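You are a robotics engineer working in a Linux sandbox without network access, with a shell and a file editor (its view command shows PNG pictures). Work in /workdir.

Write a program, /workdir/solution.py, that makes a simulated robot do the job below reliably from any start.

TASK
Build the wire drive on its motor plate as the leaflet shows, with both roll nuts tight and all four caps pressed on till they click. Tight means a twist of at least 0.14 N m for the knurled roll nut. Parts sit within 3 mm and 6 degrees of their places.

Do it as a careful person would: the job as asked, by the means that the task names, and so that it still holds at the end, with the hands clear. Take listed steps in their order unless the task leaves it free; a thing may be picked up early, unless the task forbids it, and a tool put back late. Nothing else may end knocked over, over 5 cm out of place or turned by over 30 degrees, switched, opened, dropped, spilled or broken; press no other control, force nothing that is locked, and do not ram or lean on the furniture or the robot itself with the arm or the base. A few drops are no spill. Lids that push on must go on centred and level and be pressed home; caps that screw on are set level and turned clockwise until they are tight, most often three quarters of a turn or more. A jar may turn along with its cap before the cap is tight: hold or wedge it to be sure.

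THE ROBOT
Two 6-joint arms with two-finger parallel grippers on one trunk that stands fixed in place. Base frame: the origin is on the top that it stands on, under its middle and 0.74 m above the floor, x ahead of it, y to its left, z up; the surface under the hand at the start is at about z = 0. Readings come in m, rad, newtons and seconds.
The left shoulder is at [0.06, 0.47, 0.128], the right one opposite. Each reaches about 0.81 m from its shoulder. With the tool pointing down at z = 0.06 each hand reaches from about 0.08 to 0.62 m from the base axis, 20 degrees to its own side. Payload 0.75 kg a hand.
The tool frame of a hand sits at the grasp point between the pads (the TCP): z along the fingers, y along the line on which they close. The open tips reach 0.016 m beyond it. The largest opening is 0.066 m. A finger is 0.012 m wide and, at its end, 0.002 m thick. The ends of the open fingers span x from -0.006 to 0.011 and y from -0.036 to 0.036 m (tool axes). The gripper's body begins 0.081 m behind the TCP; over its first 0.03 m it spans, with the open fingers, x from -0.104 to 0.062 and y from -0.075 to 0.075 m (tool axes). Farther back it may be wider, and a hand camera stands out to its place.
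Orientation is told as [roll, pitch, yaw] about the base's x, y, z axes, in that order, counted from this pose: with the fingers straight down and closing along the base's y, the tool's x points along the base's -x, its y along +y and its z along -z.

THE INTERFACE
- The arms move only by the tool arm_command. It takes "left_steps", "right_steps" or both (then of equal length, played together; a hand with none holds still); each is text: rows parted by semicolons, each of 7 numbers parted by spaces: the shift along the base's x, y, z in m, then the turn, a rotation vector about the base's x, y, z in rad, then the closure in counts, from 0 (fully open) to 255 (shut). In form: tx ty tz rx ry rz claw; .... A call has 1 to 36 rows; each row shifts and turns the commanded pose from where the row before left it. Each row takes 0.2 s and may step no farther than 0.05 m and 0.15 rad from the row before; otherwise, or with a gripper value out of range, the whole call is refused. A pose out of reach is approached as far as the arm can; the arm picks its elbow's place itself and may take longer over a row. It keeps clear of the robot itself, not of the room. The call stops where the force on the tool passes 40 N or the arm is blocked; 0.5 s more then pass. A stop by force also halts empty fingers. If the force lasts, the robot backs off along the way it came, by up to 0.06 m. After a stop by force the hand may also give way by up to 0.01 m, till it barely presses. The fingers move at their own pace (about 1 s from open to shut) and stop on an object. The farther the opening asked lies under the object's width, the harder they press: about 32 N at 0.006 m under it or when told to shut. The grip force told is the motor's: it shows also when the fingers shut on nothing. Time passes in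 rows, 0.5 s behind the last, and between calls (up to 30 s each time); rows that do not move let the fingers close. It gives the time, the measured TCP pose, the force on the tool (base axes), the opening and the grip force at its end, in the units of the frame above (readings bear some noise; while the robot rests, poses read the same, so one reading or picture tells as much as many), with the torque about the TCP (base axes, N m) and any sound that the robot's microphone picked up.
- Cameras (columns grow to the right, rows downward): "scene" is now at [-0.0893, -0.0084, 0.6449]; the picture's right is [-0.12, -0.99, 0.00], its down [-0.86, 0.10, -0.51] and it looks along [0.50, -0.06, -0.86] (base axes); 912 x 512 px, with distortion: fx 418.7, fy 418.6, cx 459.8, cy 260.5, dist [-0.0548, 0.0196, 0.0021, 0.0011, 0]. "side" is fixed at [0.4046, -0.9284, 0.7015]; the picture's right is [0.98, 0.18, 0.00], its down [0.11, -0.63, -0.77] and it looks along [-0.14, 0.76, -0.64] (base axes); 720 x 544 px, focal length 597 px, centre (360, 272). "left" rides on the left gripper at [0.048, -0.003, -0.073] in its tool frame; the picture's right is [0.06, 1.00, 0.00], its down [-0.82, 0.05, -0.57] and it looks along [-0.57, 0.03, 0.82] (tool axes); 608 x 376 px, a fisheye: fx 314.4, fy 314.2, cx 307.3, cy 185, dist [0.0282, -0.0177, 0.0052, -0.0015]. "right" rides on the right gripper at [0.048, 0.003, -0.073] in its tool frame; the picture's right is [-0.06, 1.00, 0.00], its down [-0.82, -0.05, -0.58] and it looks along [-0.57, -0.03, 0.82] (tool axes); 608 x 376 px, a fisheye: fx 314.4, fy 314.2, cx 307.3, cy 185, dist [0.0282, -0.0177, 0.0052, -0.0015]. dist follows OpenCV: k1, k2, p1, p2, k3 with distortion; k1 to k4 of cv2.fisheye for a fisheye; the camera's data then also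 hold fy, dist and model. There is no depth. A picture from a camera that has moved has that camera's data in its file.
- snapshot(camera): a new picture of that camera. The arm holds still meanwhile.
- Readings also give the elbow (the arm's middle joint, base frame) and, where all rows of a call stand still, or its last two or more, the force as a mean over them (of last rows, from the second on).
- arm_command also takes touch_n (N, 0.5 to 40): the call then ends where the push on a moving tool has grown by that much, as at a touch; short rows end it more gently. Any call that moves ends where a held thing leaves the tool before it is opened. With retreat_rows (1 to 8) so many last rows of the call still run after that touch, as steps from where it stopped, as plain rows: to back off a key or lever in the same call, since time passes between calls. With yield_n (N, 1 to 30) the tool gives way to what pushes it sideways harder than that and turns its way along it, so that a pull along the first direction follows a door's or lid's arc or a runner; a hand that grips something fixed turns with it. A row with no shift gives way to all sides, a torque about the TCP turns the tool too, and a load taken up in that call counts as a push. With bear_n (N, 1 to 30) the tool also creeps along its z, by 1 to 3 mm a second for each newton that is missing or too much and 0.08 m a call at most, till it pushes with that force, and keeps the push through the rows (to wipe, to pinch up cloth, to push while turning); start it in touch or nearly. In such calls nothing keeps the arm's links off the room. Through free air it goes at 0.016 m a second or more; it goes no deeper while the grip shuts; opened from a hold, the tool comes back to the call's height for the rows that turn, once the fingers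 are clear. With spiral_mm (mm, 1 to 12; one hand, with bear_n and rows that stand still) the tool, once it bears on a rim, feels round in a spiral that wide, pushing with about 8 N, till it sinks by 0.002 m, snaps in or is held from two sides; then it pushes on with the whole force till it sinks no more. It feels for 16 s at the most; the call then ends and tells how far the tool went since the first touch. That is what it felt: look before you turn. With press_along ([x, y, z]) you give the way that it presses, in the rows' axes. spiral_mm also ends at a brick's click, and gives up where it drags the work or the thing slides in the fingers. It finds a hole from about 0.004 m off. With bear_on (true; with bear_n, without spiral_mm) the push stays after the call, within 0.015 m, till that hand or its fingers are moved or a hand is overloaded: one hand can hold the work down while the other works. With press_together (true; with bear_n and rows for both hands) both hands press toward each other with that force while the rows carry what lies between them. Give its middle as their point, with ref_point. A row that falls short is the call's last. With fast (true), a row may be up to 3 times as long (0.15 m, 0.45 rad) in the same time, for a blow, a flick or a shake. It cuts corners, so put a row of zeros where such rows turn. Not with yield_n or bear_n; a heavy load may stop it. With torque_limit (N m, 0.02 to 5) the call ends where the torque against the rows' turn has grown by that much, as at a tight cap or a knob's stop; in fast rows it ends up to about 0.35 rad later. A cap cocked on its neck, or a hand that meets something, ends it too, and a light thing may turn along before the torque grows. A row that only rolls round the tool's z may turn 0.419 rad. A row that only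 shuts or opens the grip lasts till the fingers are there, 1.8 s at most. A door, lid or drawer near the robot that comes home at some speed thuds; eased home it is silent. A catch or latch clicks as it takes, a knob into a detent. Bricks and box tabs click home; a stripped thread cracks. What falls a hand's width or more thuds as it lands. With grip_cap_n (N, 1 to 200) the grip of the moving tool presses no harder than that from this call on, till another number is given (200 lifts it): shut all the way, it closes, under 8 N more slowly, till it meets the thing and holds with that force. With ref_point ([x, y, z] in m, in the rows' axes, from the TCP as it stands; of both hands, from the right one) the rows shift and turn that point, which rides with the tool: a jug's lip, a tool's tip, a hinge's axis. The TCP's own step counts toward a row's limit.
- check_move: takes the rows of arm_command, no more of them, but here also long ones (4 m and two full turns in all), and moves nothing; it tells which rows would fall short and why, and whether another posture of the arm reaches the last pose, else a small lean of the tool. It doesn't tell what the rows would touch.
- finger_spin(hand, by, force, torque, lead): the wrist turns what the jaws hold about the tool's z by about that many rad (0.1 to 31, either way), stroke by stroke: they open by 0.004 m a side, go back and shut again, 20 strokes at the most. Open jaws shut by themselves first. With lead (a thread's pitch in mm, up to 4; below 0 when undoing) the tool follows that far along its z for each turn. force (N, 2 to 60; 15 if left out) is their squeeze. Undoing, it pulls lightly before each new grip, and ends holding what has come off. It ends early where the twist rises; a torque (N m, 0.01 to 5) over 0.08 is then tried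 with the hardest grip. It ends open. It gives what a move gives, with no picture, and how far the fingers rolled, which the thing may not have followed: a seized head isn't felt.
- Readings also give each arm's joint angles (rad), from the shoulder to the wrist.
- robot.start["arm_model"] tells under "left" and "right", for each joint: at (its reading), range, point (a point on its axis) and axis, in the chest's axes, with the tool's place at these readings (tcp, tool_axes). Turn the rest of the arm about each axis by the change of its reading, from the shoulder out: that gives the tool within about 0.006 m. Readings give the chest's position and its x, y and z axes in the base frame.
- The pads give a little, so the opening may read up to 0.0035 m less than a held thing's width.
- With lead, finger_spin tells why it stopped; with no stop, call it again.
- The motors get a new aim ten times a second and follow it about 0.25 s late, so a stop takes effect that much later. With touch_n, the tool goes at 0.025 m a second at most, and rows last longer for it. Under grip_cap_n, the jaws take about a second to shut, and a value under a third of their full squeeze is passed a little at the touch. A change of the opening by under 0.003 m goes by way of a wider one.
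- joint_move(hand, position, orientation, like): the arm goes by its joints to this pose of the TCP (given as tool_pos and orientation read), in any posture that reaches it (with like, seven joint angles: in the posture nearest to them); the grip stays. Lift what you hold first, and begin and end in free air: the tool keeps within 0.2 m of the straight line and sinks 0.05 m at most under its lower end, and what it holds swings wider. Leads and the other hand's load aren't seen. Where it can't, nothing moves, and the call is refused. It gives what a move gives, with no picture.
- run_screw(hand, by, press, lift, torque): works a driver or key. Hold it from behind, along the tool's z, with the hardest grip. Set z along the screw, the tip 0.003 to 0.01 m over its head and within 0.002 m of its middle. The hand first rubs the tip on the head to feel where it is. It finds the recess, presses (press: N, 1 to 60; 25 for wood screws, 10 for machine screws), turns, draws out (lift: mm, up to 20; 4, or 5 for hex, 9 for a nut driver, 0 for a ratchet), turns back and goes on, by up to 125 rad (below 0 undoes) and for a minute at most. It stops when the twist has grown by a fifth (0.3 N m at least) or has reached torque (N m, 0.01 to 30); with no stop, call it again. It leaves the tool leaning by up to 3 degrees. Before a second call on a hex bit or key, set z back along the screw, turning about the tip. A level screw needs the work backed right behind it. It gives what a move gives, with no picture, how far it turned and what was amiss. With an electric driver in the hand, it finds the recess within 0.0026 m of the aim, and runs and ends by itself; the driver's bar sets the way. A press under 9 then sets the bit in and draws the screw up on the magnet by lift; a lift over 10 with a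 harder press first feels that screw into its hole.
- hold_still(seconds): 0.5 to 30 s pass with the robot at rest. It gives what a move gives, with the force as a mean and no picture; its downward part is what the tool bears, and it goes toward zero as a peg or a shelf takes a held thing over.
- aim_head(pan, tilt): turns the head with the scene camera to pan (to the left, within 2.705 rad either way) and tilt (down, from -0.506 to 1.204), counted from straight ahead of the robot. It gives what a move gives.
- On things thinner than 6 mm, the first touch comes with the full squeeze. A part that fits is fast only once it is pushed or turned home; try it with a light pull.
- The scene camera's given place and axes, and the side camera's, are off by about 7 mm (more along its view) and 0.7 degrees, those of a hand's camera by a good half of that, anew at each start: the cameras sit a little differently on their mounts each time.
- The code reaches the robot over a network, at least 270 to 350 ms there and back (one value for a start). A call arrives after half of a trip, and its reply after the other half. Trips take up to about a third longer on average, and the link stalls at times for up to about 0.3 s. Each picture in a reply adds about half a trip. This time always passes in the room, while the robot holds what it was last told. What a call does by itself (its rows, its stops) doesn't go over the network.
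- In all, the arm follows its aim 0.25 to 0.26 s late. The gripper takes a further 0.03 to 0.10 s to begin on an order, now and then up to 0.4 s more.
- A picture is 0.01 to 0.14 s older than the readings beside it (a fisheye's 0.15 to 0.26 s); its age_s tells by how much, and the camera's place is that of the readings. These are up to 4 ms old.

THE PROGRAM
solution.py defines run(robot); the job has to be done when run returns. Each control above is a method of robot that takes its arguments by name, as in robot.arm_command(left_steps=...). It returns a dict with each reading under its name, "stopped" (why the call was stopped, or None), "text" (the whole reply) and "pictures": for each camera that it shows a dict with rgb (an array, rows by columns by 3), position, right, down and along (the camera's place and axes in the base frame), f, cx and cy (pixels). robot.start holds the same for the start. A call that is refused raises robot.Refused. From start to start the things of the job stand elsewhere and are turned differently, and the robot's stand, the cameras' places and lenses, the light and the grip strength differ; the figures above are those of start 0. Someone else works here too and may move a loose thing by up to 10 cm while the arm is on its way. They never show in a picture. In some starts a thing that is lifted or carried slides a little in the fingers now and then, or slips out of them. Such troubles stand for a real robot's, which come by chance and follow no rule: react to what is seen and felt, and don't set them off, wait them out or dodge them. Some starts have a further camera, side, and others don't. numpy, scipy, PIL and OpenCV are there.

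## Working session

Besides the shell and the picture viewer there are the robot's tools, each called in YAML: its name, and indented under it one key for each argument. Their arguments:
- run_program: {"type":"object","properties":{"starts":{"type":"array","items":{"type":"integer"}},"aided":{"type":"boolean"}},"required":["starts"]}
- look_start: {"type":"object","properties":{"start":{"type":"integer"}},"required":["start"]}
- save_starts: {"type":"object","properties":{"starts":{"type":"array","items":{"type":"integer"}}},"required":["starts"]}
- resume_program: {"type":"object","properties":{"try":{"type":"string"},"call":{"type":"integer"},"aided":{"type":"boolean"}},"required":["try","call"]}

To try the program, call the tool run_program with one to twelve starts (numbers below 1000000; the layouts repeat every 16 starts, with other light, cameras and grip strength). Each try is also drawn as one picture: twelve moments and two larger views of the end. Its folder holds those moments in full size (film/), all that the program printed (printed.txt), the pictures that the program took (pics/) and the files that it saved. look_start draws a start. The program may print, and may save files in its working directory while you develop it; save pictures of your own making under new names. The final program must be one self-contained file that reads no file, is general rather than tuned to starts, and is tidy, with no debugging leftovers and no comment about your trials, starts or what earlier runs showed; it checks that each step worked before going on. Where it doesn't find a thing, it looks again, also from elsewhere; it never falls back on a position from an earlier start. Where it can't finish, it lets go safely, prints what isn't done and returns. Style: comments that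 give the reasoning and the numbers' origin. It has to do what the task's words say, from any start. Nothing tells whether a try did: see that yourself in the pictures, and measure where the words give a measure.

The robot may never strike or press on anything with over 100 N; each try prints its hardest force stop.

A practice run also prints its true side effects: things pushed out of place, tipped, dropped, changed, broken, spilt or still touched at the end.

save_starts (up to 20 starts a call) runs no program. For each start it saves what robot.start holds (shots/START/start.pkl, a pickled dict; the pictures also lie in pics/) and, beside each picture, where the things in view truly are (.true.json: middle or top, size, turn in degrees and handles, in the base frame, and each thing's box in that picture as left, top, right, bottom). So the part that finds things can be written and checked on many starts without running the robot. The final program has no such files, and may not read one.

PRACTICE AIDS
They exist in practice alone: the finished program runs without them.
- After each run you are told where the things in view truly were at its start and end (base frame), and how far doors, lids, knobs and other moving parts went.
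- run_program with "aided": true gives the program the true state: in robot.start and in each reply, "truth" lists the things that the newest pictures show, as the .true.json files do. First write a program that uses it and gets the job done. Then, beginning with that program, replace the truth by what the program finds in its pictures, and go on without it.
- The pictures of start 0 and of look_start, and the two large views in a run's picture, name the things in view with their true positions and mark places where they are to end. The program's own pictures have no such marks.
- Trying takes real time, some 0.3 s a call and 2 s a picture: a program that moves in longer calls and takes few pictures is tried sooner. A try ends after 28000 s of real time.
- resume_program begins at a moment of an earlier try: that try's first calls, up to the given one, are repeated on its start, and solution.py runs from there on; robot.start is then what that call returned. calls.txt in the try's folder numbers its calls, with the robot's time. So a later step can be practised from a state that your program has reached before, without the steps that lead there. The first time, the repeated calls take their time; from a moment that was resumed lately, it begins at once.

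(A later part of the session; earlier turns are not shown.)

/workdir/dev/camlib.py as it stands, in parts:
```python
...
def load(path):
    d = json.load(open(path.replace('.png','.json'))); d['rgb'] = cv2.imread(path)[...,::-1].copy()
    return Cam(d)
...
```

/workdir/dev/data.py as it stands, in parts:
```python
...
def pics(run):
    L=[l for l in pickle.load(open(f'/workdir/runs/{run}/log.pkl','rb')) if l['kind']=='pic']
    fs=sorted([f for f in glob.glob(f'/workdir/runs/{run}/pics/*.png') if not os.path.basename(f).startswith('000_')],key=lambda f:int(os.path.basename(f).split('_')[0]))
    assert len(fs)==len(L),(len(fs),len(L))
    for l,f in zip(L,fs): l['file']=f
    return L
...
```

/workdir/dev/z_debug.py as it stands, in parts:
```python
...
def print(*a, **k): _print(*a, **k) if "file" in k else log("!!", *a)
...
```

run_program:
  starts: [36,41,42,44,45,46,48,49,50,51,53,54]

```text
start 36: the program ran to its end; ended at 2099 s after 1273 calls; force stops 0; side effects: none; picture: runs/020_start36/film.png
truly, at the start (base frame, m): motor pinion middle [0.272, 0.421, 0.012], turned -21.0 degrees; inlet guide middle [0.203, 0.369, 0.015], turned -160.0 degrees; middle guide middle [0.384, -0.4, 0.015], turned -158.0 degrees; outlet guide middle [0.286, -0.516, 0.015], turned 173.0 degrees; drive gear middle [0.345, 0.216, 0.011], turned -131.0 degrees; grooved feed roll middle [0.131, 0.239, 0.006], turned 2.0 degrees; pressure arm middle [0.511, 0.246, 0.015], turned 6.0 degrees; smooth pressure roll middle [0.087, 0.054, 0.006], turned 72.0 degrees; spring tensioner middle [0.555, 0.338, 0.011], turned 164.0 degrees; drive gear middle [0.463, -0.012, 0.011], turned 153.0 degrees; grooved feed roll middle [0.189, -0.107, 0.006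], turned 11.0 degrees; pressure arm middle [0.185, -0.361, 0.015], turned 111.0 degrees; smooth pressure roll middle [0.457, -0.219, 0.006], turned -19.0 degrees; spring tensioner middle [0.236, -0.235, 0.011], turned 44.0 degrees; knurled roll nut middle [0.453, 0.094, 0.008], turned -33.0 degrees; pivot cap middle [0.337, 0.313, 0.007], turned 171.0 degrees
truly, at the end (base frame, m): motor pinion middle [0.291, -0.05, 0.084], turned -90.0 degrees; inlet guide middle [0.325, 0.032, 0.085], turned -90.0 degrees; middle guide middle [0.325, -0.05, 0.085], turned -90.0 degrees; outlet guide middle [0.325, -0.132, 0.085], turned 89.0 degrees; drive gear middle [0.305, -0.01, 0.083], turned -170.0 degrees; grooved feed roll middle [0.305, -0.01, 0.088], turned 16.0 degrees; pressure arm middle [0.365, 0.0, 0.087], turned -90.0 degrees; smooth pressure roll middle [0.345, -0.01, 0.088], turned 26.0 degrees; spring tensioner middle [0.39, 0.034, 0.087], turned -90.0 degrees; drive gear middle [0.305, -0.09, 0.083], turned -52.0 degrees; grooved feed roll middle [0.306, -0.09, 0.088], turned -19.0 degrees; pressure arm middle [0.364, -0.1, 0.087], turned -90.0 degrees; smooth pressure roll middle [0.345, -0.09, 0.088], turned -119.0 degrees; spring tensioner middle [0.39, -0.134, 0.087], turned -90.0 degrees; knurled roll nut middle [0.305, -0.01, 0.102], turned 135.0 degrees; pivot cap middle [0.385, -0.03, 0.101], turned 157.0 degrees
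The roll nut has borne a twist of 0.46 N m.
The roll nut has borne a twist of 0.43 N m.
Setback: the right arm would come too near the robot's body
Setback: the right arm would come too near the robot's body
Setback: the right arm would come too near the robot's body
Setback: the spring tensioner has tipped in the fingers
Setback: the spring tensioner has tipped in the fingers
The wire drive is built, and 4 caps were heard to click home.

start 41: the program ran to its end; ended at 2571 s after 1633 calls; force stops 0; side effects: none; picture: runs/020_start41/film.png
truly, at the start (base frame, m): motor pinion middle [0.08, 0.121, 0.012], turned -144.0 degrees; inlet guide middle [0.186, 0.185, 0.015], turned 137.0 degrees; middle guide middle [0.389, -0.481, 0.015], turned -84.0 degrees; outlet guide middle [0.467, -0.434, 0.015], turned -69.0 degrees; drive gear middle [0.204, 0.259, 0.011], turned -116.0 degrees; grooved feed roll middle [0.37, 0.044, 0.006], turned -167.0 degrees; pressure arm middle [0.566, 0.17, 0.015], turned -80.0 degrees; smooth pressure roll middle [0.455, 0.094, 0.006], turned -97.0 degrees; spring tensioner middle [0.457, 0.295, 0.011], turned -117.0 degrees; drive gear middle [0.462, -0.093, 0.011], turned -81.0 degrees; grooved feed roll middle [0.464, -0.535, 0.006], turned -172.0 degrees; pressure arm middle [0.166, -0.282, 0.015], turned 97.0 degrees; smooth pressure roll middle [0.32, -0.338, 0.006], turned -139.0 degrees; spring tensioner middle [0.396, -0.359, 0.011], turned -173.0 degrees; knurled roll nut middle [0.252, -0.012, 0.008], turned -130.0 degrees; pivot cap middle [0.348, 0.206, 0.007], turned 130.0 degrees
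truly, at the end (base frame, m): motor pinion middle [0.291, -0.15, 0.084], turned -179.0 degrees; inlet guide middle [0.325, -0.068, 0.085], turned -90.0 degrees; middle guide middle [0.325, -0.15, 0.085], turned -90.0 degrees; outlet guide middle [0.325, -0.232, 0.085], turned 90.0 degrees; drive gear middle [0.305, -0.11, 0.083], turned -141.0 degrees; grooved feed roll middle [0.305, -0.11, 0.088], turned -123.0 degrees; pressure arm middle [0.364, -0.099, 0.087], turned -90.0 degrees; smooth pressure roll middle [0.344, -0.11, 0.088], turned -8.0 degrees; spring tensioner middle [0.39, -0.067, 0.087], turned -90.0 degrees; drive gear middle [0.305, -0.19, 0.083], turned 128.0 degrees; grooved feed roll middle [0.306, -0.19, 0.088], turned -93.0 degrees; pressure arm middle [0.365, -0.201, 0.087], turned -90.0 degrees; smooth pressure roll middle [0.345, -0.19, 0.088], turned 175.0 degrees; spring tensioner middle [0.391, -0.235, 0.087], turned -90.0 degrees; knurled roll nut middle [0.305, -0.11, 0.102], turned -87.0 degrees; pivot cap middle [0.385, -0.13, 0.101], turned 71.0 degrees
Setback: the feed roll has tipped in the fingers
Setback: the feed roll has tipped in the fingers
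Setback: the feed roll has tipped in the fingers
Setback: the feed roll has tipped in the fingers
The roll nut has borne a twist of 0.37 N m.
The roll nut has borne a twist of 0.36 N m.
Setback: the spring tensioner has tipped in the fingers
The wire drive is built, and 4 caps were heard to click home.

start 42: the program ran to its end; ended at 2051 s after 1266 calls; force stops 0; side effects: none; picture: runs/020_start42/film.png
truly, at the start (base frame, m): motor pinion middle [0.32, 0.283, 0.012], turned -104.0 degrees; inlet guide middle [0.27, 0.076, 0.015], turned -149.0 degrees; middle guide middle [0.354, -0.47, 0.015], turned -91.0 degrees; outlet guide middle [0.559, -0.377, 0.015], turned -15.0 degrees; drive gear middle [0.356, 0.141, 0.011], turned 169.0 degrees; grooved feed roll middle [0.178, 0.251, 0.006], turned 45.0 degrees; pressure arm middle [0.408, 0.257, 0.015], turned 161.0 degrees; smooth pressure roll middle [0.197, 0.064, 0.006], turned 86.0 degrees; spring tensioner middle [0.243, 0.406, 0.011], turned 93.0 degrees; drive gear middle [0.431, -0.398, 0.011], turned 94.0 degrees; grooved feed roll middle [0.313, -0.308, 0.006], turned -130.0 degrees; pressure arm middle [0.239, -0.565, 0.015], turned -103.0 degrees; smooth pressure roll middle [0.31, -0.432, 0.006], turned 92.0 degrees; spring tensioner middle [0.345, -0.538, 0.011], turned 133.0 degrees; knurled roll nut middle [0.415, -0.012, 0.008], turned 131.0 degrees; pivot cap middle [0.254, 0.336, 0.007], turned 68.0 degrees
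truly, at the end (base frame, m): motor pinion middle [0.241, -0.1, 0.084], turned -180.0 degrees; inlet guide middle [0.275, -0.018, 0.085], turned -90.0 degrees; middle guide middle [0.275, -0.1, 0.085], turned -91.0 degrees; outlet guide middle [0.275, -0.182, 0.085], turned 90.0 degrees; drive gear middle [0.255, -0.06, 0.083], turned 149.0 degrees; grooved feed roll middle [0.255, -0.061, 0.088], turned 58.0 degrees; pressure arm middle [0.315, -0.049, 0.087], turned -90.0 degrees; smooth pressure roll middle [0.295, -0.059, 0.088], turned -5.0 degrees; spring tensioner middle [0.34, -0.016, 0.087], turned -90.0 degrees; drive gear middle [0.255, -0.14, 0.083], turned 170.0 degrees; grooved feed roll middle [0.255, -0.14, 0.088], turned -96.0 degrees; pressure arm middle [0.315, -0.15, 0.087], turned -90.0 degrees; smooth pressure roll middle [0.294, -0.14, 0.088], turned 62.0 degrees; spring tensioner middle [0.341, -0.184, 0.087], turned -90.0 degrees; knurled roll nut middle [0.255, -0.06, 0.102], turned 124.0 degrees; pivot cap middle [0.335, -0.08, 0.101], turned 42.0 degrees
The roll nut has borne a twist of 0.36 N m.
The roll nut has borne a twist of 0.35 N m.
Setback: the spring tensioner has tipped in the fingers
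The wire drive is built, and 4 caps were heard to click home.

start 44: the program ran to its end; ended at 2286 s after 1461 calls; force stops 0; side effects: none; picture: runs/020_start44/film.png
truly, at the start (base frame, m): motor pinion middle [0.358, 0.392, 0.012], turned 29.0 degrees; inlet guide middle [0.176, 0.349, 0.015], turned 164.0 degrees; middle guide middle [0.292, -0.44, 0.015], turned -167.0 degrees; outlet guide middle [0.38, -0.534, 0.015], turned 114.0 degrees; drive gear middle [0.146, -0.027, 0.011], turned -85.0 degrees; grooved feed roll middle [0.259, 0.045, 0.006], turned 177.0 degrees; pressure arm middle [0.436, 0.127, 0.015], turned 81.0 degrees; smooth pressure roll middle [0.406, -0.012, 0.006], turned 157.0 degrees; spring tensioner middle [0.31, 0.202, 0.011], turned -171.0 degrees; drive gear middle [0.297, -0.368, 0.011], turned -174.0 degrees; grooved feed roll middle [0.528, -0.521, 0.006], turned 23.0 degrees; pressure arm middle [0.39, -0.347, 0.015], turned -85.0 degrees; smooth pressure roll middle [0.38, -0.474, 0.006], turned 47.0 degrees; spring tensioner middle [0.223, -0.498, 0.011], turned -120.0 degrees; knurled roll nut middle [0.365, 0.129, 0.008], turned 154.0 degrees; pivot cap middle [0.382, 0.052, 0.007], turned -159.0 degrees
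truly, at the end (base frame, m): motor pinion middle [0.241, -0.15, 0.084], turned 1.0 degrees; inlet guide middle [0.275, -0.068, 0.085], turned -90.0 degrees; middle guide middle [0.275, -0.15, 0.085], turned -90.0 degrees; outlet guide middle [0.275, -0.232, 0.085], turned 90.0 degrees; drive gear middle [0.255, -0.11, 0.083], turned -100.0 degrees; grooved feed roll middle [0.255, -0.11, 0.088], turned 85.0 degrees; pressure arm middle [0.315, -0.099, 0.087], turned -90.0 degrees; smooth pressure roll middle [0.294, -0.11, 0.088], turned -24.0 degrees; spring tensioner middle [0.34, -0.067, 0.087], turned -90.0 degrees; drive gear middle [0.255, -0.19, 0.083], turned -135.0 degrees; grooved feed roll middle [0.255, -0.19, 0.088], turned 87.0 degrees; pressure arm middle [0.315, -0.201, 0.087], turned -90.0 degrees; smooth pressure roll middle [0.295, -0.19, 0.088], turned 32.0 degrees; spring tensioner middle [0.34, -0.235, 0.087], turned -90.0 degrees; knurled roll nut middle [0.255, -0.11, 0.102], turned -126.0 degrees; pivot cap middle [0.335, -0.13, 0.101], turned -158.0 degrees
The roll nut has borne a twist of 0.45 N m.
The roll nut has borne a twist of 0.35 N m.
Setback: the spring tensioner has tipped in the fingers
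The wire drive is built, and 4 caps were heard to click home.

start 45: the program ran to its end; ended at 2294 s after 1353 calls; force stops 0; side effects: none; picture: runs/020_start45/film.png
truly, at the start (base frame, m): motor pinion middle [0.294, 0.311, 0.012], turned 102.0 degrees; inlet guide middle [0.291, 0.355, 0.015], turned -176.0 degrees; middle guide middle [0.374, -0.134, 0.015], turned 118.0 degrees; outlet guide middle [0.587, -0.394, 0.015], turned 29.0 degrees; drive gear middle [0.189, 0.195, 0.011], turned 38.0 degrees; grooved feed roll middle [0.416, 0.297, 0.006], turned 19.0 degrees; pressure arm middle [0.578, 0.32, 0.015], turned -175.0 degrees; smooth pressure roll middle [0.418, 0.214, 0.006], turned -77.0 degrees; spring tensioner middle [0.329, 0.417, 0.011], turned -4.0 degrees; drive gear middle [0.111, -0.202, 0.011], turned 7.0 degrees; grooved feed roll middle [0.201, -0.187, 0.006], turned 154.0 degrees; pressure arm middle [0.409, -0.311, 0.015], turned -77.0 degrees; smooth pressure roll middle [0.219, -0.414, 0.006], turned -89.0 degrees; spring tensioner middle [0.355, -0.481, 0.011], turned -111.0 degrees; knurled roll nut middle [0.17, 0.352, 0.008], turned 36.0 degrees; pivot cap middle [0.386, 0.372, 0.007], turned -54.0 degrees
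truly, at the end (base frame, m): motor pinion middle [0.241, 0.0, 0.084], turned 89.0 degrees; inlet guide middle [0.275, 0.082, 0.085], turned -91.0 degrees; middle guide middle [0.275, 0.0, 0.085], turned 90.0 degrees; outlet guide middle [0.275, -0.082, 0.085], turned 90.0 degrees; drive gear middle [0.255, 0.04, 0.083], turned 38.0 degrees; grooved feed roll middle [0.255, 0.039, 0.088], turned -32.0 degrees; pressure arm middle [0.314, 0.05, 0.087], turned -90.0 degrees; smooth pressure roll middle [0.294, 0.039, 0.088], turned -91.0 degrees; spring tensioner middle [0.34, 0.084, 0.087], turned -90.0 degrees; drive gear middle [0.255, -0.04, 0.083], turned -10.0 degrees; grooved feed roll middle [0.255, -0.04, 0.088], turned 159.0 degrees; pressure arm middle [0.315, -0.05, 0.087], turned -90.0 degrees; smooth pressure roll middle [0.294, -0.039, 0.088], turned -119.0 degrees; spring tensioner middle [0.34, -0.084, 0.087], turned -90.0 degrees; knurled roll nut middle [0.255, 0.04, 0.102], turned 145.0 degrees; pivot cap middle [0.335, 0.02, 0.101], turned -89.0 degrees
Setback: the right arm stopped: stopped in row 1 (right hand): the held thing left the tool; the commanded pose is now the measured one
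The roll nut has borne a twist of 0.37 N m.
The roll nut has borne a twist of 0.35 N m.
Setback: the inlet guide is not where it seemed to be
The wire drive is built, and 4 caps were heard to click home.

start 46: the program ran to its end; ended at 2031 s after 1253 calls; force stops 0; side effects: none; picture: runs/020_start46/film.png
truly, at the start (base frame, m): motor pinion middle [0.157, 0.247, 0.012], turned 18.0 degrees; inlet guide middle [0.305, 0.352, 0.015], turned -86.0 degrees; middle guide middle [0.201, -0.301, 0.015], turned 100.0 degrees; outlet guide middle [0.122, -0.18, 0.015], turned 15.0 degrees; drive gear middle [0.21, 0.102, 0.011], turned -59.0 degrees; grooved feed roll middle [0.57, 0.249, 0.006], turned -55.0 degrees; pressure arm middle [0.416, 0.139, 0.015], turned 59.0 degrees; smooth pressure roll middle [0.385, 0.239, 0.006], turned 106.0 degrees; spring tensioner middle [0.449, 0.298, 0.011], turned -88.0 degrees; drive gear middle [0.458, -0.088, 0.011], turned -180.0 degrees; grooved feed roll middle [0.318, -0.292, 0.006], turned 2.0 degrees; pressure arm middle [0.203, -0.174, 0.015], turned -178.0 degrees; smooth pressure roll middle [0.652, -0.369, 0.006], turned -179.0 degrees; spring tensioner middle [0.324, -0.495, 0.011], turned 2.0 degrees; knurled roll nut middle [0.192, 0.317, 0.008], turned -53.0 degrees; pivot cap middle [0.425, 0.369, 0.007], turned -168.0 degrees
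truly, at the end (base frame, m): motor pinion middle [0.291, -0.05, 0.084], turned 0.0 degrees; inlet guide middle [0.325, 0.032, 0.085], turned -90.0 degrees; middle guide middle [0.325, -0.05, 0.085], turned 89.0 degrees; outlet guide middle [0.325, -0.132, 0.085], turned 90.0 degrees; drive gear middle [0.305, -0.01, 0.083], turned -59.0 degrees; grooved feed roll middle [0.306, -0.011, 0.088], turned -101.0 degrees; pressure arm middle [0.364, 0.0, 0.087], turned -89.0 degrees; smooth pressure roll middle [0.344, -0.011, 0.088], turned 119.0 degrees; spring tensioner middle [0.39, 0.033, 0.087], turned -90.0 degrees; drive gear middle [0.305, -0.09, 0.083], turned 73.0 degrees; grooved feed roll middle [0.305, -0.09, 0.088], turned 47.0 degrees; pressure arm middle [0.364, -0.1, 0.087], turned -90.0 degrees; smooth pressure roll middle [0.344, -0.09, 0.088], turned -1.0 degrees; spring tensioner middle [0.39, -0.135, 0.087], turned -90.0 degrees; knurled roll nut middle [0.305, -0.01, 0.102], turned 34.0 degrees; pivot cap middle [0.385, -0.03, 0.101], turned 159.0 degrees
Setback: the feed roll lies otherwise than it seemed
Setback: the feed roll lies otherwise than it seemed
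The roll nut has borne a twist of 0.45 N m.
The roll nut has borne a twist of 0.44 N m.
Setback: the right arm stopped: stopped (right hand): the held thing left the tool; the commanded pose is now the measured one
Setback: the roll cap has tipped in the fingers
Setback: the roll cap has tipped in the fingers
The wire drive is built, and 4 caps were heard to click home.

start 48: the program ran to its end; ended at 2455 s after 1515 calls; force stops 0; side effects: none; picture: runs/020_start48/film.png
truly, at the start (base frame, m): motor pinion middle [0.103, 0.097, 0.012], turned -104.0 degrees; inlet guide middle [0.116, 0.222, 0.015], turned -121.0 degrees; middle guide middle [0.196, -0.221, 0.015], turned -36.0 degrees; outlet guide middle [0.118, -0.34, 0.015], turned 168.0 degrees; drive gear middle [0.555, 0.208, 0.011], turned 159.0 degrees; grooved feed roll middle [0.474, 0.191, 0.006], turned 82.0 degrees; pressure arm middle [0.413, -0.024, 0.015], turned 78.0 degrees; smooth pressure roll middle [0.422, 0.395, 0.006], turned -24.0 degrees; spring tensioner middle [0.365, 0.125, 0.011], turned -171.0 degrees; drive gear middle [0.327, -0.486, 0.011], turned 146.0 degrees; grooved feed roll middle [0.229, -0.53, 0.006], turned 15.0 degrees; pressure arm middle [0.387, -0.286, 0.015], turned 37.0 degrees; smooth pressure roll middle [0.427, -0.104, 0.006], turned -177.0 degrees; spring tensioner middle [0.238, -0.334, 0.011], turned -103.0 degrees; knurled roll nut middle [0.404, 0.313, 0.008], turned 161.0 degrees; pivot cap middle [0.274, 0.233, 0.007], turned 142.0 degrees
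truly, at the end (base frame, m): motor pinion middle [0.241, -0.1, 0.084], turned -90.0 degrees; inlet guide middle [0.275, -0.018, 0.085], turned -90.0 degrees; middle guide middle [0.275, -0.1, 0.085], turned 90.0 degrees; outlet guide middle [0.275, -0.182, 0.085], turned 90.0 degrees; drive gear middle [0.255, -0.06, 0.083], turned 121.0 degrees; grooved feed roll middle [0.255, -0.061, 0.088], turned 169.0 degrees; pressure arm middle [0.314, -0.05, 0.087], turned -90.0 degrees; smooth pressure roll middle [0.294, -0.061, 0.088], turned 157.0 degrees; spring tensioner middle [0.34, -0.016, 0.087], turned -90.0 degrees; drive gear middle [0.255, -0.14, 0.083], turned -135.0 degrees; grooved feed roll middle [0.256, -0.14, 0.088], turned 88.0 degrees; pressure arm middle [0.315, -0.151, 0.087], turned -89.0 degrees; smooth pressure roll middle [0.294, -0.14, 0.088], turned 78.0 degrees; spring tensioner middle [0.34, -0.185, 0.087], turned -90.0 degrees; knurled roll nut middle [0.255, -0.06, 0.102], turned -177.0 degrees; pivot cap middle [0.335, -0.08, 0.101], turned 130.0 degrees
Setback: the feed roll has tipped in the fingers
The roll nut has borne a twist of 0.42 N m.
The roll nut has borne a twist of 0.38 N m.
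Setback: the yellow pressure arm is not between the fingers
The wire drive is built, and 4 caps were heard to click home.

start 49: the program ran to its end; ended at 2070 s after 1257 calls; force stops 0; side effects: none; picture: runs/020_start49/film.png
truly, at the start (base frame, m): motor pinion middle [0.467, 0.242, 0.012], turned -180.0 degrees; inlet guide middle [0.619, 0.55, 0.015], turned -148.0 degrees; middle guide middle [0.217, -0.033, 0.015], turned 5.0 degrees; outlet guide middle [0.142, -0.087, 0.015], turned 29.0 degrees; drive gear middle [0.162, 0.586, 0.011], turned 32.0 degrees; grooved feed roll middle [0.29, 0.493, 0.006], turned 59.0 degrees; pressure arm middle [0.431, 0.38, 0.015], turned 118.0 degrees; smooth pressure roll middle [0.455, 0.466, 0.006], turned -178.0 degrees; spring tensioner middle [0.329, 0.381, 0.011], turned -102.0 degrees; drive gear middle [0.373, -0.328, 0.011], turned -97.0 degrees; grooved feed roll middle [0.099, -0.181, 0.006], turned -5.0 degrees; pressure arm middle [0.456, -0.071, 0.015], turned -63.0 degrees; smooth pressure roll middle [0.473, -0.244, 0.006], turned -35.0 degrees; spring tensioner middle [0.282, -0.03, 0.011], turned -126.0 degrees; knurled roll nut middle [0.576, 0.443, 0.008], turned -34.0 degrees; pivot cap middle [0.288, 0.321, 0.007], turned 173.0 degrees
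truly, at the end (base frame, m): motor pinion middle [0.291, 0.15, 0.084], turned 180.0 degrees; inlet guide middle [0.325, 0.232, 0.085], turned -90.0 degrees; middle guide middle [0.325, 0.15, 0.085], turned -90.0 degrees; outlet guide middle [0.325, 0.068, 0.085], turned 91.0 degrees; drive gear middle [0.305, 0.19, 0.083], turned -59.0 degrees; grooved feed roll middle [0.305, 0.189, 0.088], turned -3.0 degrees; pressure arm middle [0.364, 0.2, 0.087], turned -90.0 degrees; smooth pressure roll middle [0.344, 0.189, 0.088], turned -163.0 degrees; spring tensioner middle [0.391, 0.234, 0.087], turned -90.0 degrees; drive gear middle [0.305, 0.11, 0.083], turned -24.0 degrees; grooved feed roll middle [0.305, 0.109, 0.088], turned 40.0 degrees; pressure arm middle [0.365, 0.1, 0.087], turned -90.0 degrees; smooth pressure roll middle [0.345, 0.11, 0.088], turned 85.0 degrees; spring tensioner middle [0.39, 0.066, 0.087], turned -90.0 degrees; knurled roll nut middle [0.305, 0.19, 0.102], turned -62.0 degrees; pivot cap middle [0.385, 0.17, 0.101], turned 65.0 degrees
Setback: there is less room around the motor pinion than it seemed
The roll nut has borne a twist of 0.34 N m.
The roll nut has borne a twist of 0.37 N m.
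The wire drive is built, and 4 caps were heard to click home.

start 50: the program ran to its end; ended at 2187 s after 1368 calls; force stops 1, the hardest at 40 N; side effects: none; picture: runs/020_start50/film.png
truly, at the start (base frame, m): motor pinion middle [0.246, 0.396, 0.012], turned -132.0 degrees; inlet guide middle [0.339, 0.257, 0.015], turned -153.0 degrees; middle guide middle [0.375, -0.113, 0.015], turned 90.0 degrees; outlet guide middle [0.2, -0.16, 0.015], turned -125.0 degrees; drive gear middle [0.15, 0.366, 0.011], turned 83.0 degrees; grooved feed roll middle [0.446, 0.137, 0.006], turned -14.0 degrees; pressure arm middle [0.444, 0.28, 0.015], turned 30.0 degrees; smooth pressure roll middle [0.133, 0.26, 0.006], turned -177.0 degrees; spring tensioner middle [0.522, 0.395, 0.011], turned 32.0 degrees; drive gear middle [0.18, 0.091, 0.011], turned -57.0 degrees; grooved feed roll middle [0.335, -0.29, 0.006], turned -150.0 degrees; pressure arm middle [0.342, -0.2, 0.015], turned 92.0 degrees; smooth pressure roll middle [0.25, -0.379, 0.006], turned -6.0 degrees; spring tensioner middle [0.435, -0.489, 0.011], turned -127.0 degrees; knurled roll nut middle [0.314, 0.572, 0.008], turned -101.0 degrees; pivot cap middle [0.471, 0.46, 0.007], turned 74.0 degrees
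truly, at the end (base frame, m): motor pinion middle [0.291, 0.05, 0.084], turned -178.0 degrees; inlet guide middle [0.325, 0.132, 0.085], turned -90.0 degrees; middle guide middle [0.325, 0.05, 0.085], turned 90.0 degrees; outlet guide middle [0.325, -0.032, 0.085], turned 90.0 degrees; drive gear middle [0.305, 0.09, 0.083], turned 8.0 degrees; grooved feed roll middle [0.305, 0.089, 0.088], turned 44.0 degrees; pressure arm middle [0.364, 0.1, 0.087], turned -90.0 degrees; smooth pressure roll middle [0.344, 0.089, 0.088], turned -86.0 degrees; spring tensioner middle [0.39, 0.134, 0.087], turned -90.0 degrees; drive gear middle [0.305, 0.01, 0.083], turned -41.0 degrees; grooved feed roll middle [0.305, 0.011, 0.088], turned -105.0 degrees; pressure arm middle [0.364, -0.001, 0.087], turned -90.0 degrees; smooth pressure roll middle [0.344, 0.01, 0.088], turned 130.0 degrees; spring tensioner middle [0.39, -0.034, 0.087], turned -90.0 degrees; knurled roll nut middle [0.305, 0.09, 0.102], turned -69.0 degrees; pivot cap middle [0.385, 0.07, 0.101], turned 62.0 degrees
Setback: the drive gear has tipped in the fingers
Setback: the feed roll is not between the fingers
Setback: the feed roll has tipped in the fingers
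The roll nut has borne a twist of 0.34 N m.
The roll nut has borne a twist of 0.38 N m.
Setback: the right arm stopped: stopped (right hand): the force on the tool passed its limit at 40 N (the readings are from after the stop); the commanded pose is now the measured one
The wire drive is built, and 4 caps were heard to click home.

start 51: the program ran to its end; ended at 1927 s after 1240 calls; force stops 0; side effects: none; picture: runs/020_start51/film.png
truly, at the start (base frame, m): motor pinion middle [0.129, 0.27, 0.012], turned 59.0 degrees; inlet guide middle [0.272, 0.199, 0.015], turned 85.0 degrees; middle guide middle [0.516, -0.351, 0.015], turned 158.0 degrees; outlet guide middle [0.304, -0.331, 0.015], turned 40.0 degrees; drive gear middle [0.351, 0.158, 0.011], turned -48.0 degrees; grooved feed roll middle [0.48, 0.481, 0.006], turned 61.0 degrees; pressure arm middle [0.406, 0.268, 0.015], turned 94.0 degrees; smooth pressure roll middle [0.182, 0.378, 0.006], turned 75.0 degrees; spring tensioner middle [0.319, 0.443, 0.011], turned 0.0 degrees; drive gear middle [0.402, -0.112, 0.011], turned -37.0 degrees; grooved feed roll middle [0.139, -0.045, 0.006], turned 46.0 degrees; pressure arm middle [0.434, -0.27, 0.015], turned -30.0 degrees; smooth pressure roll middle [0.417, 0.039, 0.006], turned 121.0 degrees; spring tensioner middle [0.13, -0.306, 0.011], turned 174.0 degrees; knurled roll nut middle [0.216, 0.252, 0.008], turned 29.0 degrees; pivot cap middle [0.444, 0.387, 0.007], turned -63.0 degrees
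truly, at the end (base frame, m): motor pinion middle [0.241, 0.0, 0.084], turned 0.0 degrees; inlet guide middle [0.275, 0.082, 0.085], turned -90.0 degrees; middle guide middle [0.275, 0.0, 0.085], turned -90.0 degrees; outlet guide middle [0.275, -0.082, 0.085], turned 90.0 degrees; drive gear middle [0.255, 0.04, 0.083], turned -18.0 degrees; grooved feed roll middle [0.255, 0.039, 0.088], turned 1.0 degrees; pressure arm middle [0.314, 0.051, 0.087], turned -90.0 degrees; smooth pressure roll middle [0.294, 0.04, 0.088], turned 136.0 degrees; spring tensioner middle [0.34, 0.084, 0.087], turned -90.0 degrees; drive gear middle [0.255, -0.04, 0.083], turned -135.0 degrees; grooved feed roll middle [0.255, -0.039, 0.088], turned 30.0 degrees; pressure arm middle [0.314, -0.051, 0.087], turned -90.0 degrees; smooth pressure roll middle [0.294, -0.041, 0.088], turned -74.0 degrees; spring tensioner middle [0.34, -0.084, 0.087], turned -90.0 degrees; knurled roll nut middle [0.255, 0.04, 0.102], turned 118.0 degrees; pivot cap middle [0.335, 0.02, 0.101], turned -107.0 degrees
The roll nut has borne a twist of 0.33 N m.
The roll nut has borne a twist of 0.43 N m.
Setback: the spring tensioner has tipped in the fingers
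The wire drive is built, and 4 caps were heard to click home.

start 53: the program ran to its end; ended at 2198 s after 1325 calls; force stops 0; side effects: none; picture: runs/020_start53/film.png
truly, at the start (base frame, m): motor pinion middle [0.364, 0.237, 0.012], turned 153.0 degrees; inlet guide middle [0.142, 0.192, 0.015], turned 76.0 degrees; middle guide middle [0.283, -0.455, 0.015], turned 89.0 degrees; outlet guide middle [-0.021, -0.306, 0.015], turned -48.0 degrees; drive gear middle [0.076, 0.118, 0.011], turned 173.0 degrees; grooved feed roll middle [0.215, 0.099, 0.006], turned 131.0 degrees; pressure arm middle [0.32, -0.105, 0.015], turned -93.0 degrees; smooth pressure roll middle [0.392, 0.164, 0.006], turned 137.0 degrees; spring tensioner middle [0.291, 0.327, 0.011], turned 152.0 degrees; drive gear middle [0.208, -0.392, 0.011], turned -157.0 degrees; grooved feed roll middle [-0.05, -0.202, 0.006], turned -40.0 degrees; pressure arm middle [0.319, -0.25, 0.015], turned 86.0 degrees; smooth pressure roll middle [0.435, -0.423, 0.006], turned -157.0 degrees; spring tensioner middle [0.181, -0.632, 0.011], turned -13.0 degrees; knurled roll nut middle [0.33, 0.08, 0.008], turned -11.0 degrees; pivot cap middle [0.189, 0.231, 0.007], turned -39.0 degrees
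truly, at the end (base frame, m): motor pinion middle [0.141, -0.15, 0.084], turned 89.0 degrees; inlet guide middle [0.175, -0.068, 0.085], turned -90.0 degrees; middle guide middle [0.175, -0.15, 0.085], turned -91.0 degrees; outlet guide middle [0.175, -0.232, 0.085], turned 90.0 degrees; drive gear middle [0.155, -0.11, 0.083], turned 149.0 degrees; grooved feed roll middle [0.155, -0.11, 0.088], turned 68.0 degrees; pressure arm middle [0.214, -0.1, 0.087], turned -89.0 degrees; smooth pressure roll middle [0.194, -0.111, 0.088], turned 38.0 degrees; spring tensioner middle [0.24, -0.067, 0.087], turned 90.0 degrees; drive gear middle [0.155, -0.19, 0.083], turned -107.0 degrees; grooved feed roll middle [0.156, -0.19, 0.088], turned -85.0 degrees; pressure arm middle [0.214, -0.2, 0.087], turned -90.0 degrees; smooth pressure roll middle [0.194, -0.19, 0.088], turned -172.0 degrees; spring tensioner middle [0.24, -0.235, 0.087], turned -90.0 degrees; knurled roll nut middle [0.155, -0.11, 0.102], turned 169.0 degrees; pivot cap middle [0.235, -0.13, 0.101], turned -56.0 degrees
Setback: the feed roll has tipped in the fingers
Setback: the right arm stopped: stopped in row 8 (right hand): the held thing left the tool; the commanded pose is now the measured one
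The roll nut has borne a twist of 0.38 N m.
The roll nut has borne a twist of 0.38 N m.
Setback: the pressure roll lies otherwise than it seemed
Setback: the pressure roll lies otherwise than it seemed
Setback: the left arm stopped: stopped in row 2 (left hand): the held thing left the tool; the commanded pose is now the measured one
The wire drive is built, and 4 caps were heard to click home.

start 54: the program ran to its end; ended at 2345 s after 1425 calls; force stops 0; side effects: none; picture: runs/020_start54/film.png
truly, at the start (base frame, m): motor pinion middle [0.381, 0.213, 0.012], turned 53.0 degrees; inlet guide middle [0.579, 0.295, 0.015], turned -165.0 degrees; middle guide middle [0.524, -0.428, 0.015], turned -29.0 degrees; outlet guide middle [0.21, -0.526, 0.015], turned -23.0 degrees; drive gear middle [0.399, 0.102, 0.011], turned -78.0 degrees; grooved feed roll middle [0.201, -0.008, 0.006], turned 109.0 degrees; pressure arm middle [0.078, 0.121, 0.015], turned 25.0 degrees; smooth pressure roll middle [0.275, 0.257, 0.006], turned -11.0 degrees; spring tensioner middle [0.463, 0.186, 0.011], turned 165.0 degrees; drive gear middle [0.184, -0.175, 0.011], turned 1.0 degrees; grooved feed roll middle [0.307, -0.51, 0.006], turned -136.0 degrees; pressure arm middle [0.323, -0.353, 0.015], turned 149.0 degrees; smooth pressure roll middle [0.446, -0.215, 0.006], turned -61.0 degrees; spring tensioner middle [0.427, -0.492, 0.011], turned 102.0 degrees; knurled roll nut middle [0.234, 0.161, 0.008], turned 91.0 degrees; pivot cap middle [0.471, -0.092, 0.007], turned -31.0 degrees
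truly, at the end (base frame, m): motor pinion middle [0.291, -0.15, 0.084], turned 0.0 degrees; inlet guide middle [0.325, -0.068, 0.085], turned -90.0 degrees; middle guide middle [0.325, -0.15, 0.085], turned 90.0 degrees; outlet guide middle [0.325, -0.232, 0.085], turned 90.0 degrees; drive gear middle [0.305, -0.11, 0.083], turned -129.0 degrees; grooved feed roll middle [0.305, -0.11, 0.088], turned 114.0 degrees; pressure arm middle [0.365, -0.099, 0.087], turned -90.0 degrees; smooth pressure roll middle [0.344, -0.11, 0.088], turned -99.0 degrees; spring tensioner middle [0.39, -0.067, 0.087], turned -90.0 degrees; drive gear middle [0.305, -0.19, 0.083], turned -24.0 degrees; grooved feed roll middle [0.306, -0.19, 0.088], turned -60.0 degrees; pressure arm middle [0.364, -0.2, 0.087], turned -90.0 degrees; smooth pressure roll middle [0.344, -0.19, 0.088], turned -61.0 degrees; spring tensioner middle [0.391, -0.235, 0.087], turned -90.0 degrees; knurled roll nut middle [0.305, -0.11, 0.102], turned 150.0 degrees; pivot cap middle [0.385, -0.13, 0.101], turned -135.0 degrees
The roll nut has borne a twist of 0.36 N m.
The roll nut has borne a twist of 0.35 N m.
Setback: the spring tensioner has tipped in the fingers
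The wire drive is built, and 4 caps were heard to click home.
```

```bash
cd /workdir; ls runs/020_start53 runs/020_start53/film; ls runs/020_start53/pics | tail -5; grep -vn "joint_move$\|arm_command$\|snapshot$\|check_move$" runs/020_start50/calls.txt | head
```

```text
runs/020_start53:
calls.txt
film
film.png
pics
printed.txt
solution.py

runs/020_start53/film:
00_0s.png
01_52s.png
02_104s.png
03_196s.png
04_310s.png
05_481s.png
06_777s.png
07_961s.png
08_1189s.png
09_1462s.png
10_1798s.png
11_2198s.png
987_right.png
992_right.json
992_right.png
997_right.json
997_right.png
7:7 9.6 s aim_head
```

View /workdir/runs/020_start53/film.png

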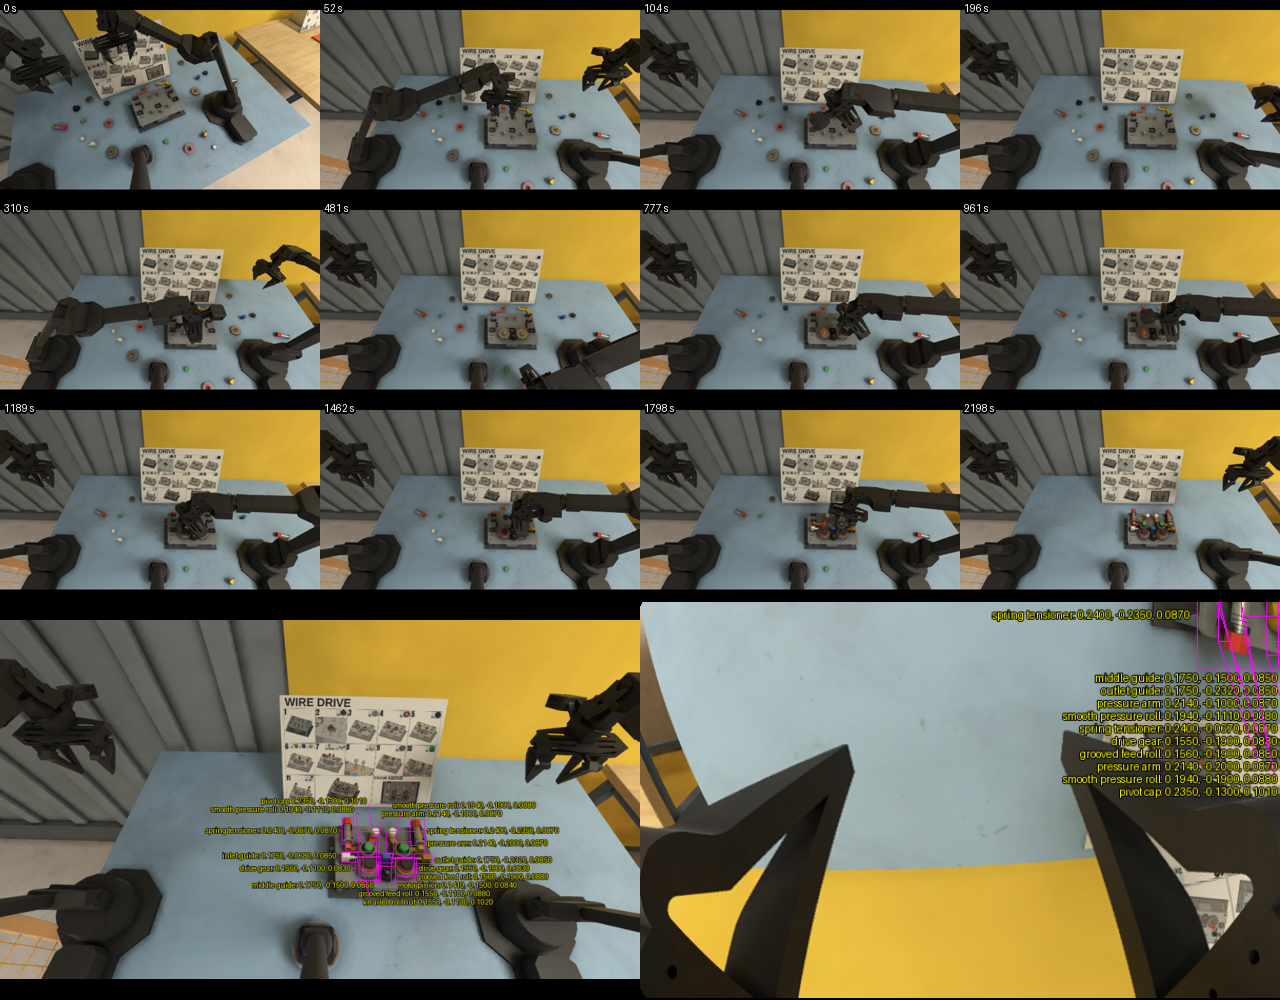

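```bash
cd /workdir && cat > dev/last.py <<'EOF'
"last.py RUNPREFIX : montage of the end of each run (crop of last film frame round the plate)"
import sys,glob,re,cv2,numpy as np,json
tiles=[]
for d in sorted(glob.glob('/workdir/runs/%s_*'%sys.argv[1]),key=lambda s:int(s.split('start')[1])):
    ps=sorted(glob.glob(d+'/pics/*.png'),key=lambda s:int(s.split('/')[-1].split('_')[0]))
    im=cv2.imread(ps[-1]); im=cv2.resize(im,(486,300),interpolation=cv2.INTER_AREA)
    cv2.putText(im,d.split('start')[1],(4,18),0,0.6,(0,255,255),2); tiles.append(im)
while len(tiles)%3: tiles.append(0*tiles[0])
cv2.imwrite('/workdir/tmp/last.png',np.vstack([np.hstack(tiles[i:i+3]) for i in range(0,len(tiles),3)]))
EOF
python3 dev/last.py 020 && echo ok
```

```text
ok
```

View /workdir/tmp/last.png

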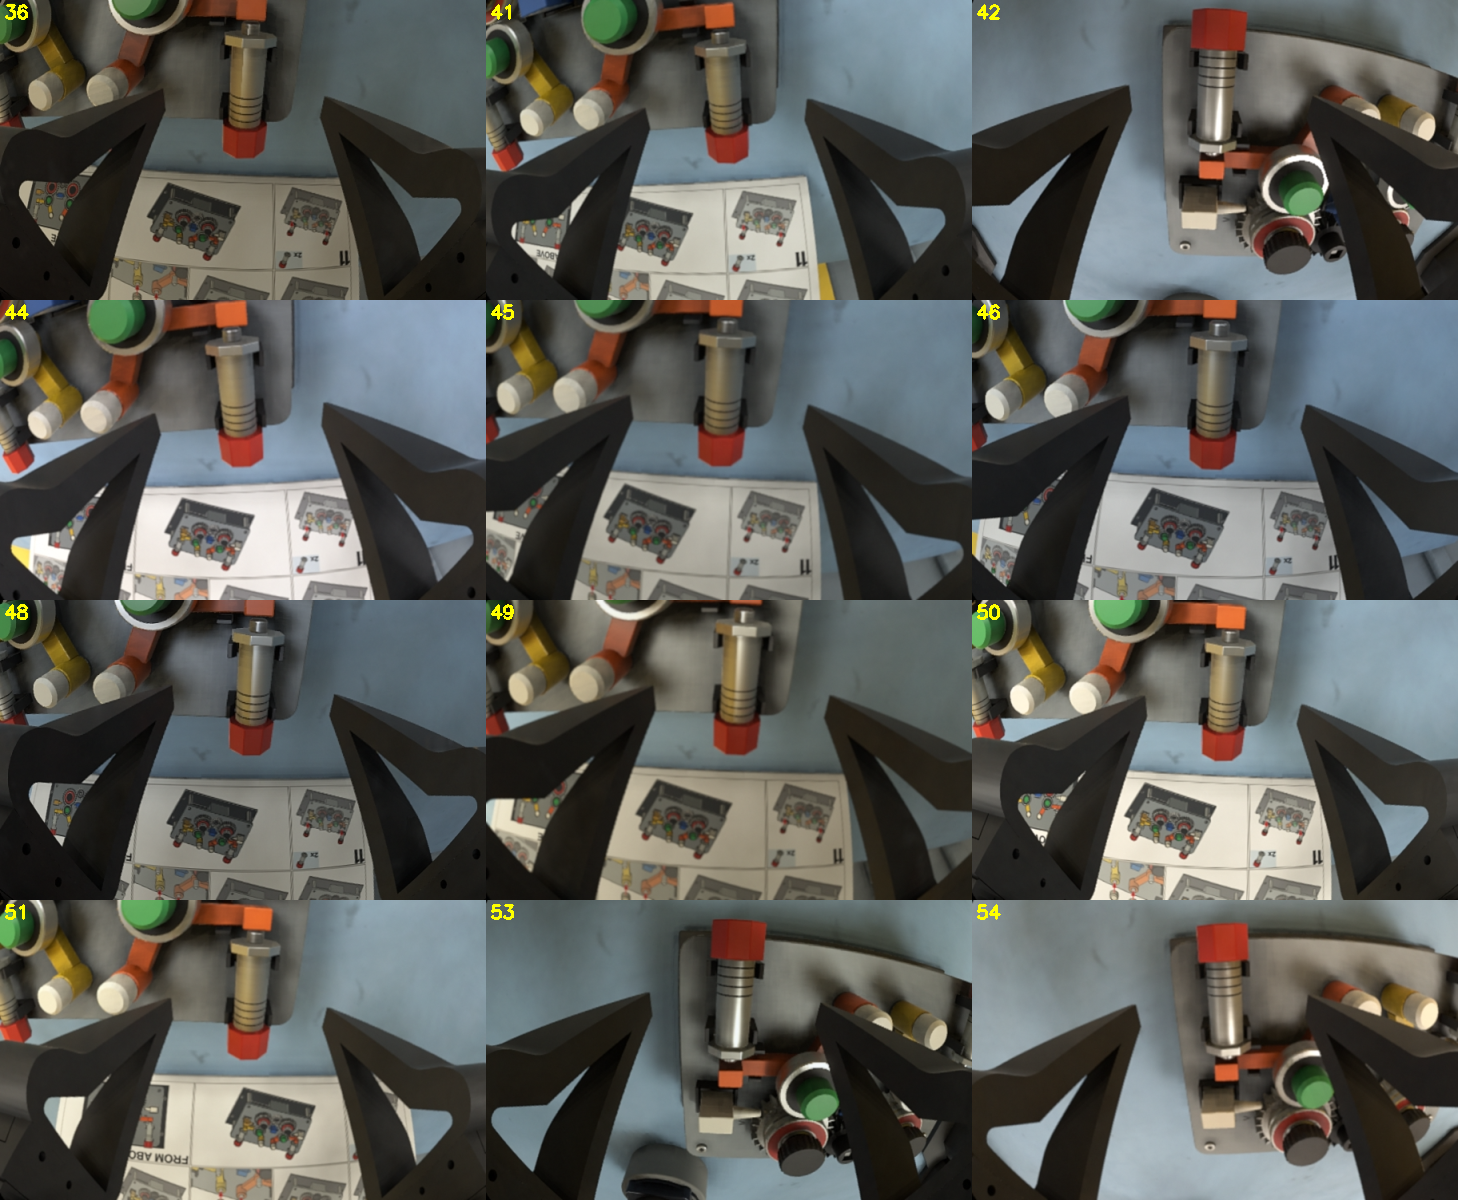

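```bash
cd /workdir && cat runs/020_start50/pics/997_right.json 2>/dev/null | head -c 600; cat > dev/seq.py <<'EOF'
"seq.py RUN from to : list pictures with TCP place estimated from the camera"
import sys,glob,json,numpy as np
d='/workdir/runs/'+sys.argv[1]; a,b=int(sys.argv[2]),int(sys.argv[3])
calls=[l.split() for l in open(d+'/calls.txt')]
out=[];last=a
for p in sorted(glob.glob(d+'/pics/*.json'),key=lambda s:int(s.split('/')[-1].split('_')[0])):
    n,side=p.split('/')[-1][:-5].split('_'); n=int(n)
    if not a<=n<=b or side not in('left','right'): continue
    j=json.load(open(p)); R=np.array([j['right'],j['down'],j['along']]).T
    s=1 if side=='left' else -1
    M=np.array([[.06*s,1,0],[-.82,.05*s,-.57],[-.57,.03*s,.82]]).T
    T=R@M.T; t=np.array(j['position'])-T@[.048,-.003*s,-.073]
    out.append('%s%d%s(%d,%d,%d)'%(''.join(c[3][0] for c in calls[last:n-1])+' ',n,side[0].upper(),*(t*1000))); last=n
print(' '.join(out))
EOF
python3 dev/seq.py 020_start50 780 1368
```

```text
 780L(306,88,142) aaaaaaaaja 791L(306,88,144) jajsjjajjjjjjjj 807L(308,87,144) jjjjjaajajajscajajsjjasaj 833L(307,87,143) jscjjsjjjjjjaajasajs 854L(308,89,143) ajajsjjasajajscjjsjjsjjj 879R(197,-141,102) jjaaj 885R(198,-142,46) saj 889R(198,-142,37) jscaj 895R(319,-36,136) jsj 899R(318,-36,119) asajajscjj 910R(319,-35,137) jj 913R(371,-105,99) jjjaa 919R(372,-106,48) asa 923R(372,-106,39) ajsc 928R(316,58,139) jaj 932R(318,58,123) jj 935R(318,57,123) jasajaajsc 946R(319,58,138) jsjjs 952L(344,255,98) jjjjj 958L(344,255,43) jjj 962L(343,256,32) aaja 967L(325,130,132) aaj 971L(327,131,115) jscajajsjj 982L(328,132,132) saja 987R(321,-220,93) scjjs 993R(322,-221,38) jjjjj 999R(322,-220,27) jjjja 1005R(372,33,152) jas 1009R(373,33,136) jaj 1013R(372,32,135) cajajsjjasajajs 1029R(374,35,133) jjsjj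 1035L(464,311,92) jaaja 1041L(464,312,37) aja 1045L(464,312,27) scaj 1050L(384,59,147) jsj 1054L(384,60,131) jjjjasajajscjjs 1070L(385,59,127) jsjjj 1076R(423,-254,83) jaaja 1082R(424,-256,33) aja 1086R(423,-257,22) scaj 1091R(376,39,149) jsj 1095R(379,35,128) asajajsc 1104R(379,36,140) jsjj 1109L(475,459,84) jjjjj 1115L(475,457,28) aajasaj 1123L(474,457,17) jsca 1128L(385,60,141) ajs 1132L(386,63,122) ja 1135L(387,63,122) ajajscjjs 1145L(387,62,135) jsjjj 1151R(248,-370,86) jjjjj 1157R(250,-371,30) aja 1161R(249,-372,20) ajaj 1166R(334,19,146) caj 1170R(334,16,128) jsjjasajajscj 1184R(335,16,132) sjjs 1189L(138,249,84) jjjjj 1195L(135,250,30) aja 1199L(135,250,19) ajjj 1204L(350,86,142) jjj 1208L(347,86,123) jj 1211L(348,85,125) jasajjjjjjjjjj 1226L(348,85,128) ajas 1231R(282,-107,85) jjjjj 1237R(283,-109,35) jjj 1241R(284,-110,25) ajas 1246R(339,17,153) jjj 1250R(338,17,133) jj 1253R(337,16,129) jjjajasaja 1264R(339,16,151) scajajsjjasaja 1279R(339,21,149) scjjsjjsjjjjaaj 1295R(339,16,146) sajajscajajsjja 1311R(339,21,149) ajajscjjsjjjjj 1326R(340,21,148) aaja 1331L(427,351,84) ajajs 1337L(426,350,29) aja 1341L(426,350,19) sjja 1346L(342,79,142) aja 1350L(343,80,125) sc 1353L(344,80,125) jsjjjjjj 1362L(344,80,137) ajas 1367R(435,-490,88)
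```

```bash
cd /workdir && cat > dev/mon.py <<'EOF'
"mon.py RUN n... [crop=x0,y0,x1,y1] [z=2] [w=3]: montage of program pictures"
import sys,glob,cv2,numpy as np
o=dict(a.split('=') for a in sys.argv[2:] if '=' in a); x0,y0,x1,y1=map(int,o.get('crop','0,0,608,376').split(',')); z=float(o.get('z',1)); w=int(o.get('w',3))
t=[]
for n in [a for a in sys.argv[2:] if '=' not in a]:
    run=sys.argv[1]
    if ':' in n: s,n=n.split(':'); run=run+'_start'+s
    im=cv2.imread(glob.glob('/workdir/runs/%s/pics/%03d_*.png'%(run,int(n)))[0])[y0:y1,x0:x1]; im=cv2.resize(im,None,fx=z,fy=z,interpolation=cv2.INTER_CUBIC if z>1 else cv2.INTER_AREA)
    cv2.putText(im,run.split('start')[1]+':'+n,(4,16),0,0.5,(0,255,255),1); t.append(im)
while len(t)%w: t.append(0*t[0])
cv2.imwrite('/workdir/tmp/mon.png',np.vstack([np.hstack(t[i:i+w]) for i in range(0,len(t),w)]))
EOF
python3 dev/mon.py 020_start50 1241 1250 1253 1264 1279 1295 1311 1326 crop=190,20,430,240 z=1.5 w=4 && echo ok
```

```text
ok
```

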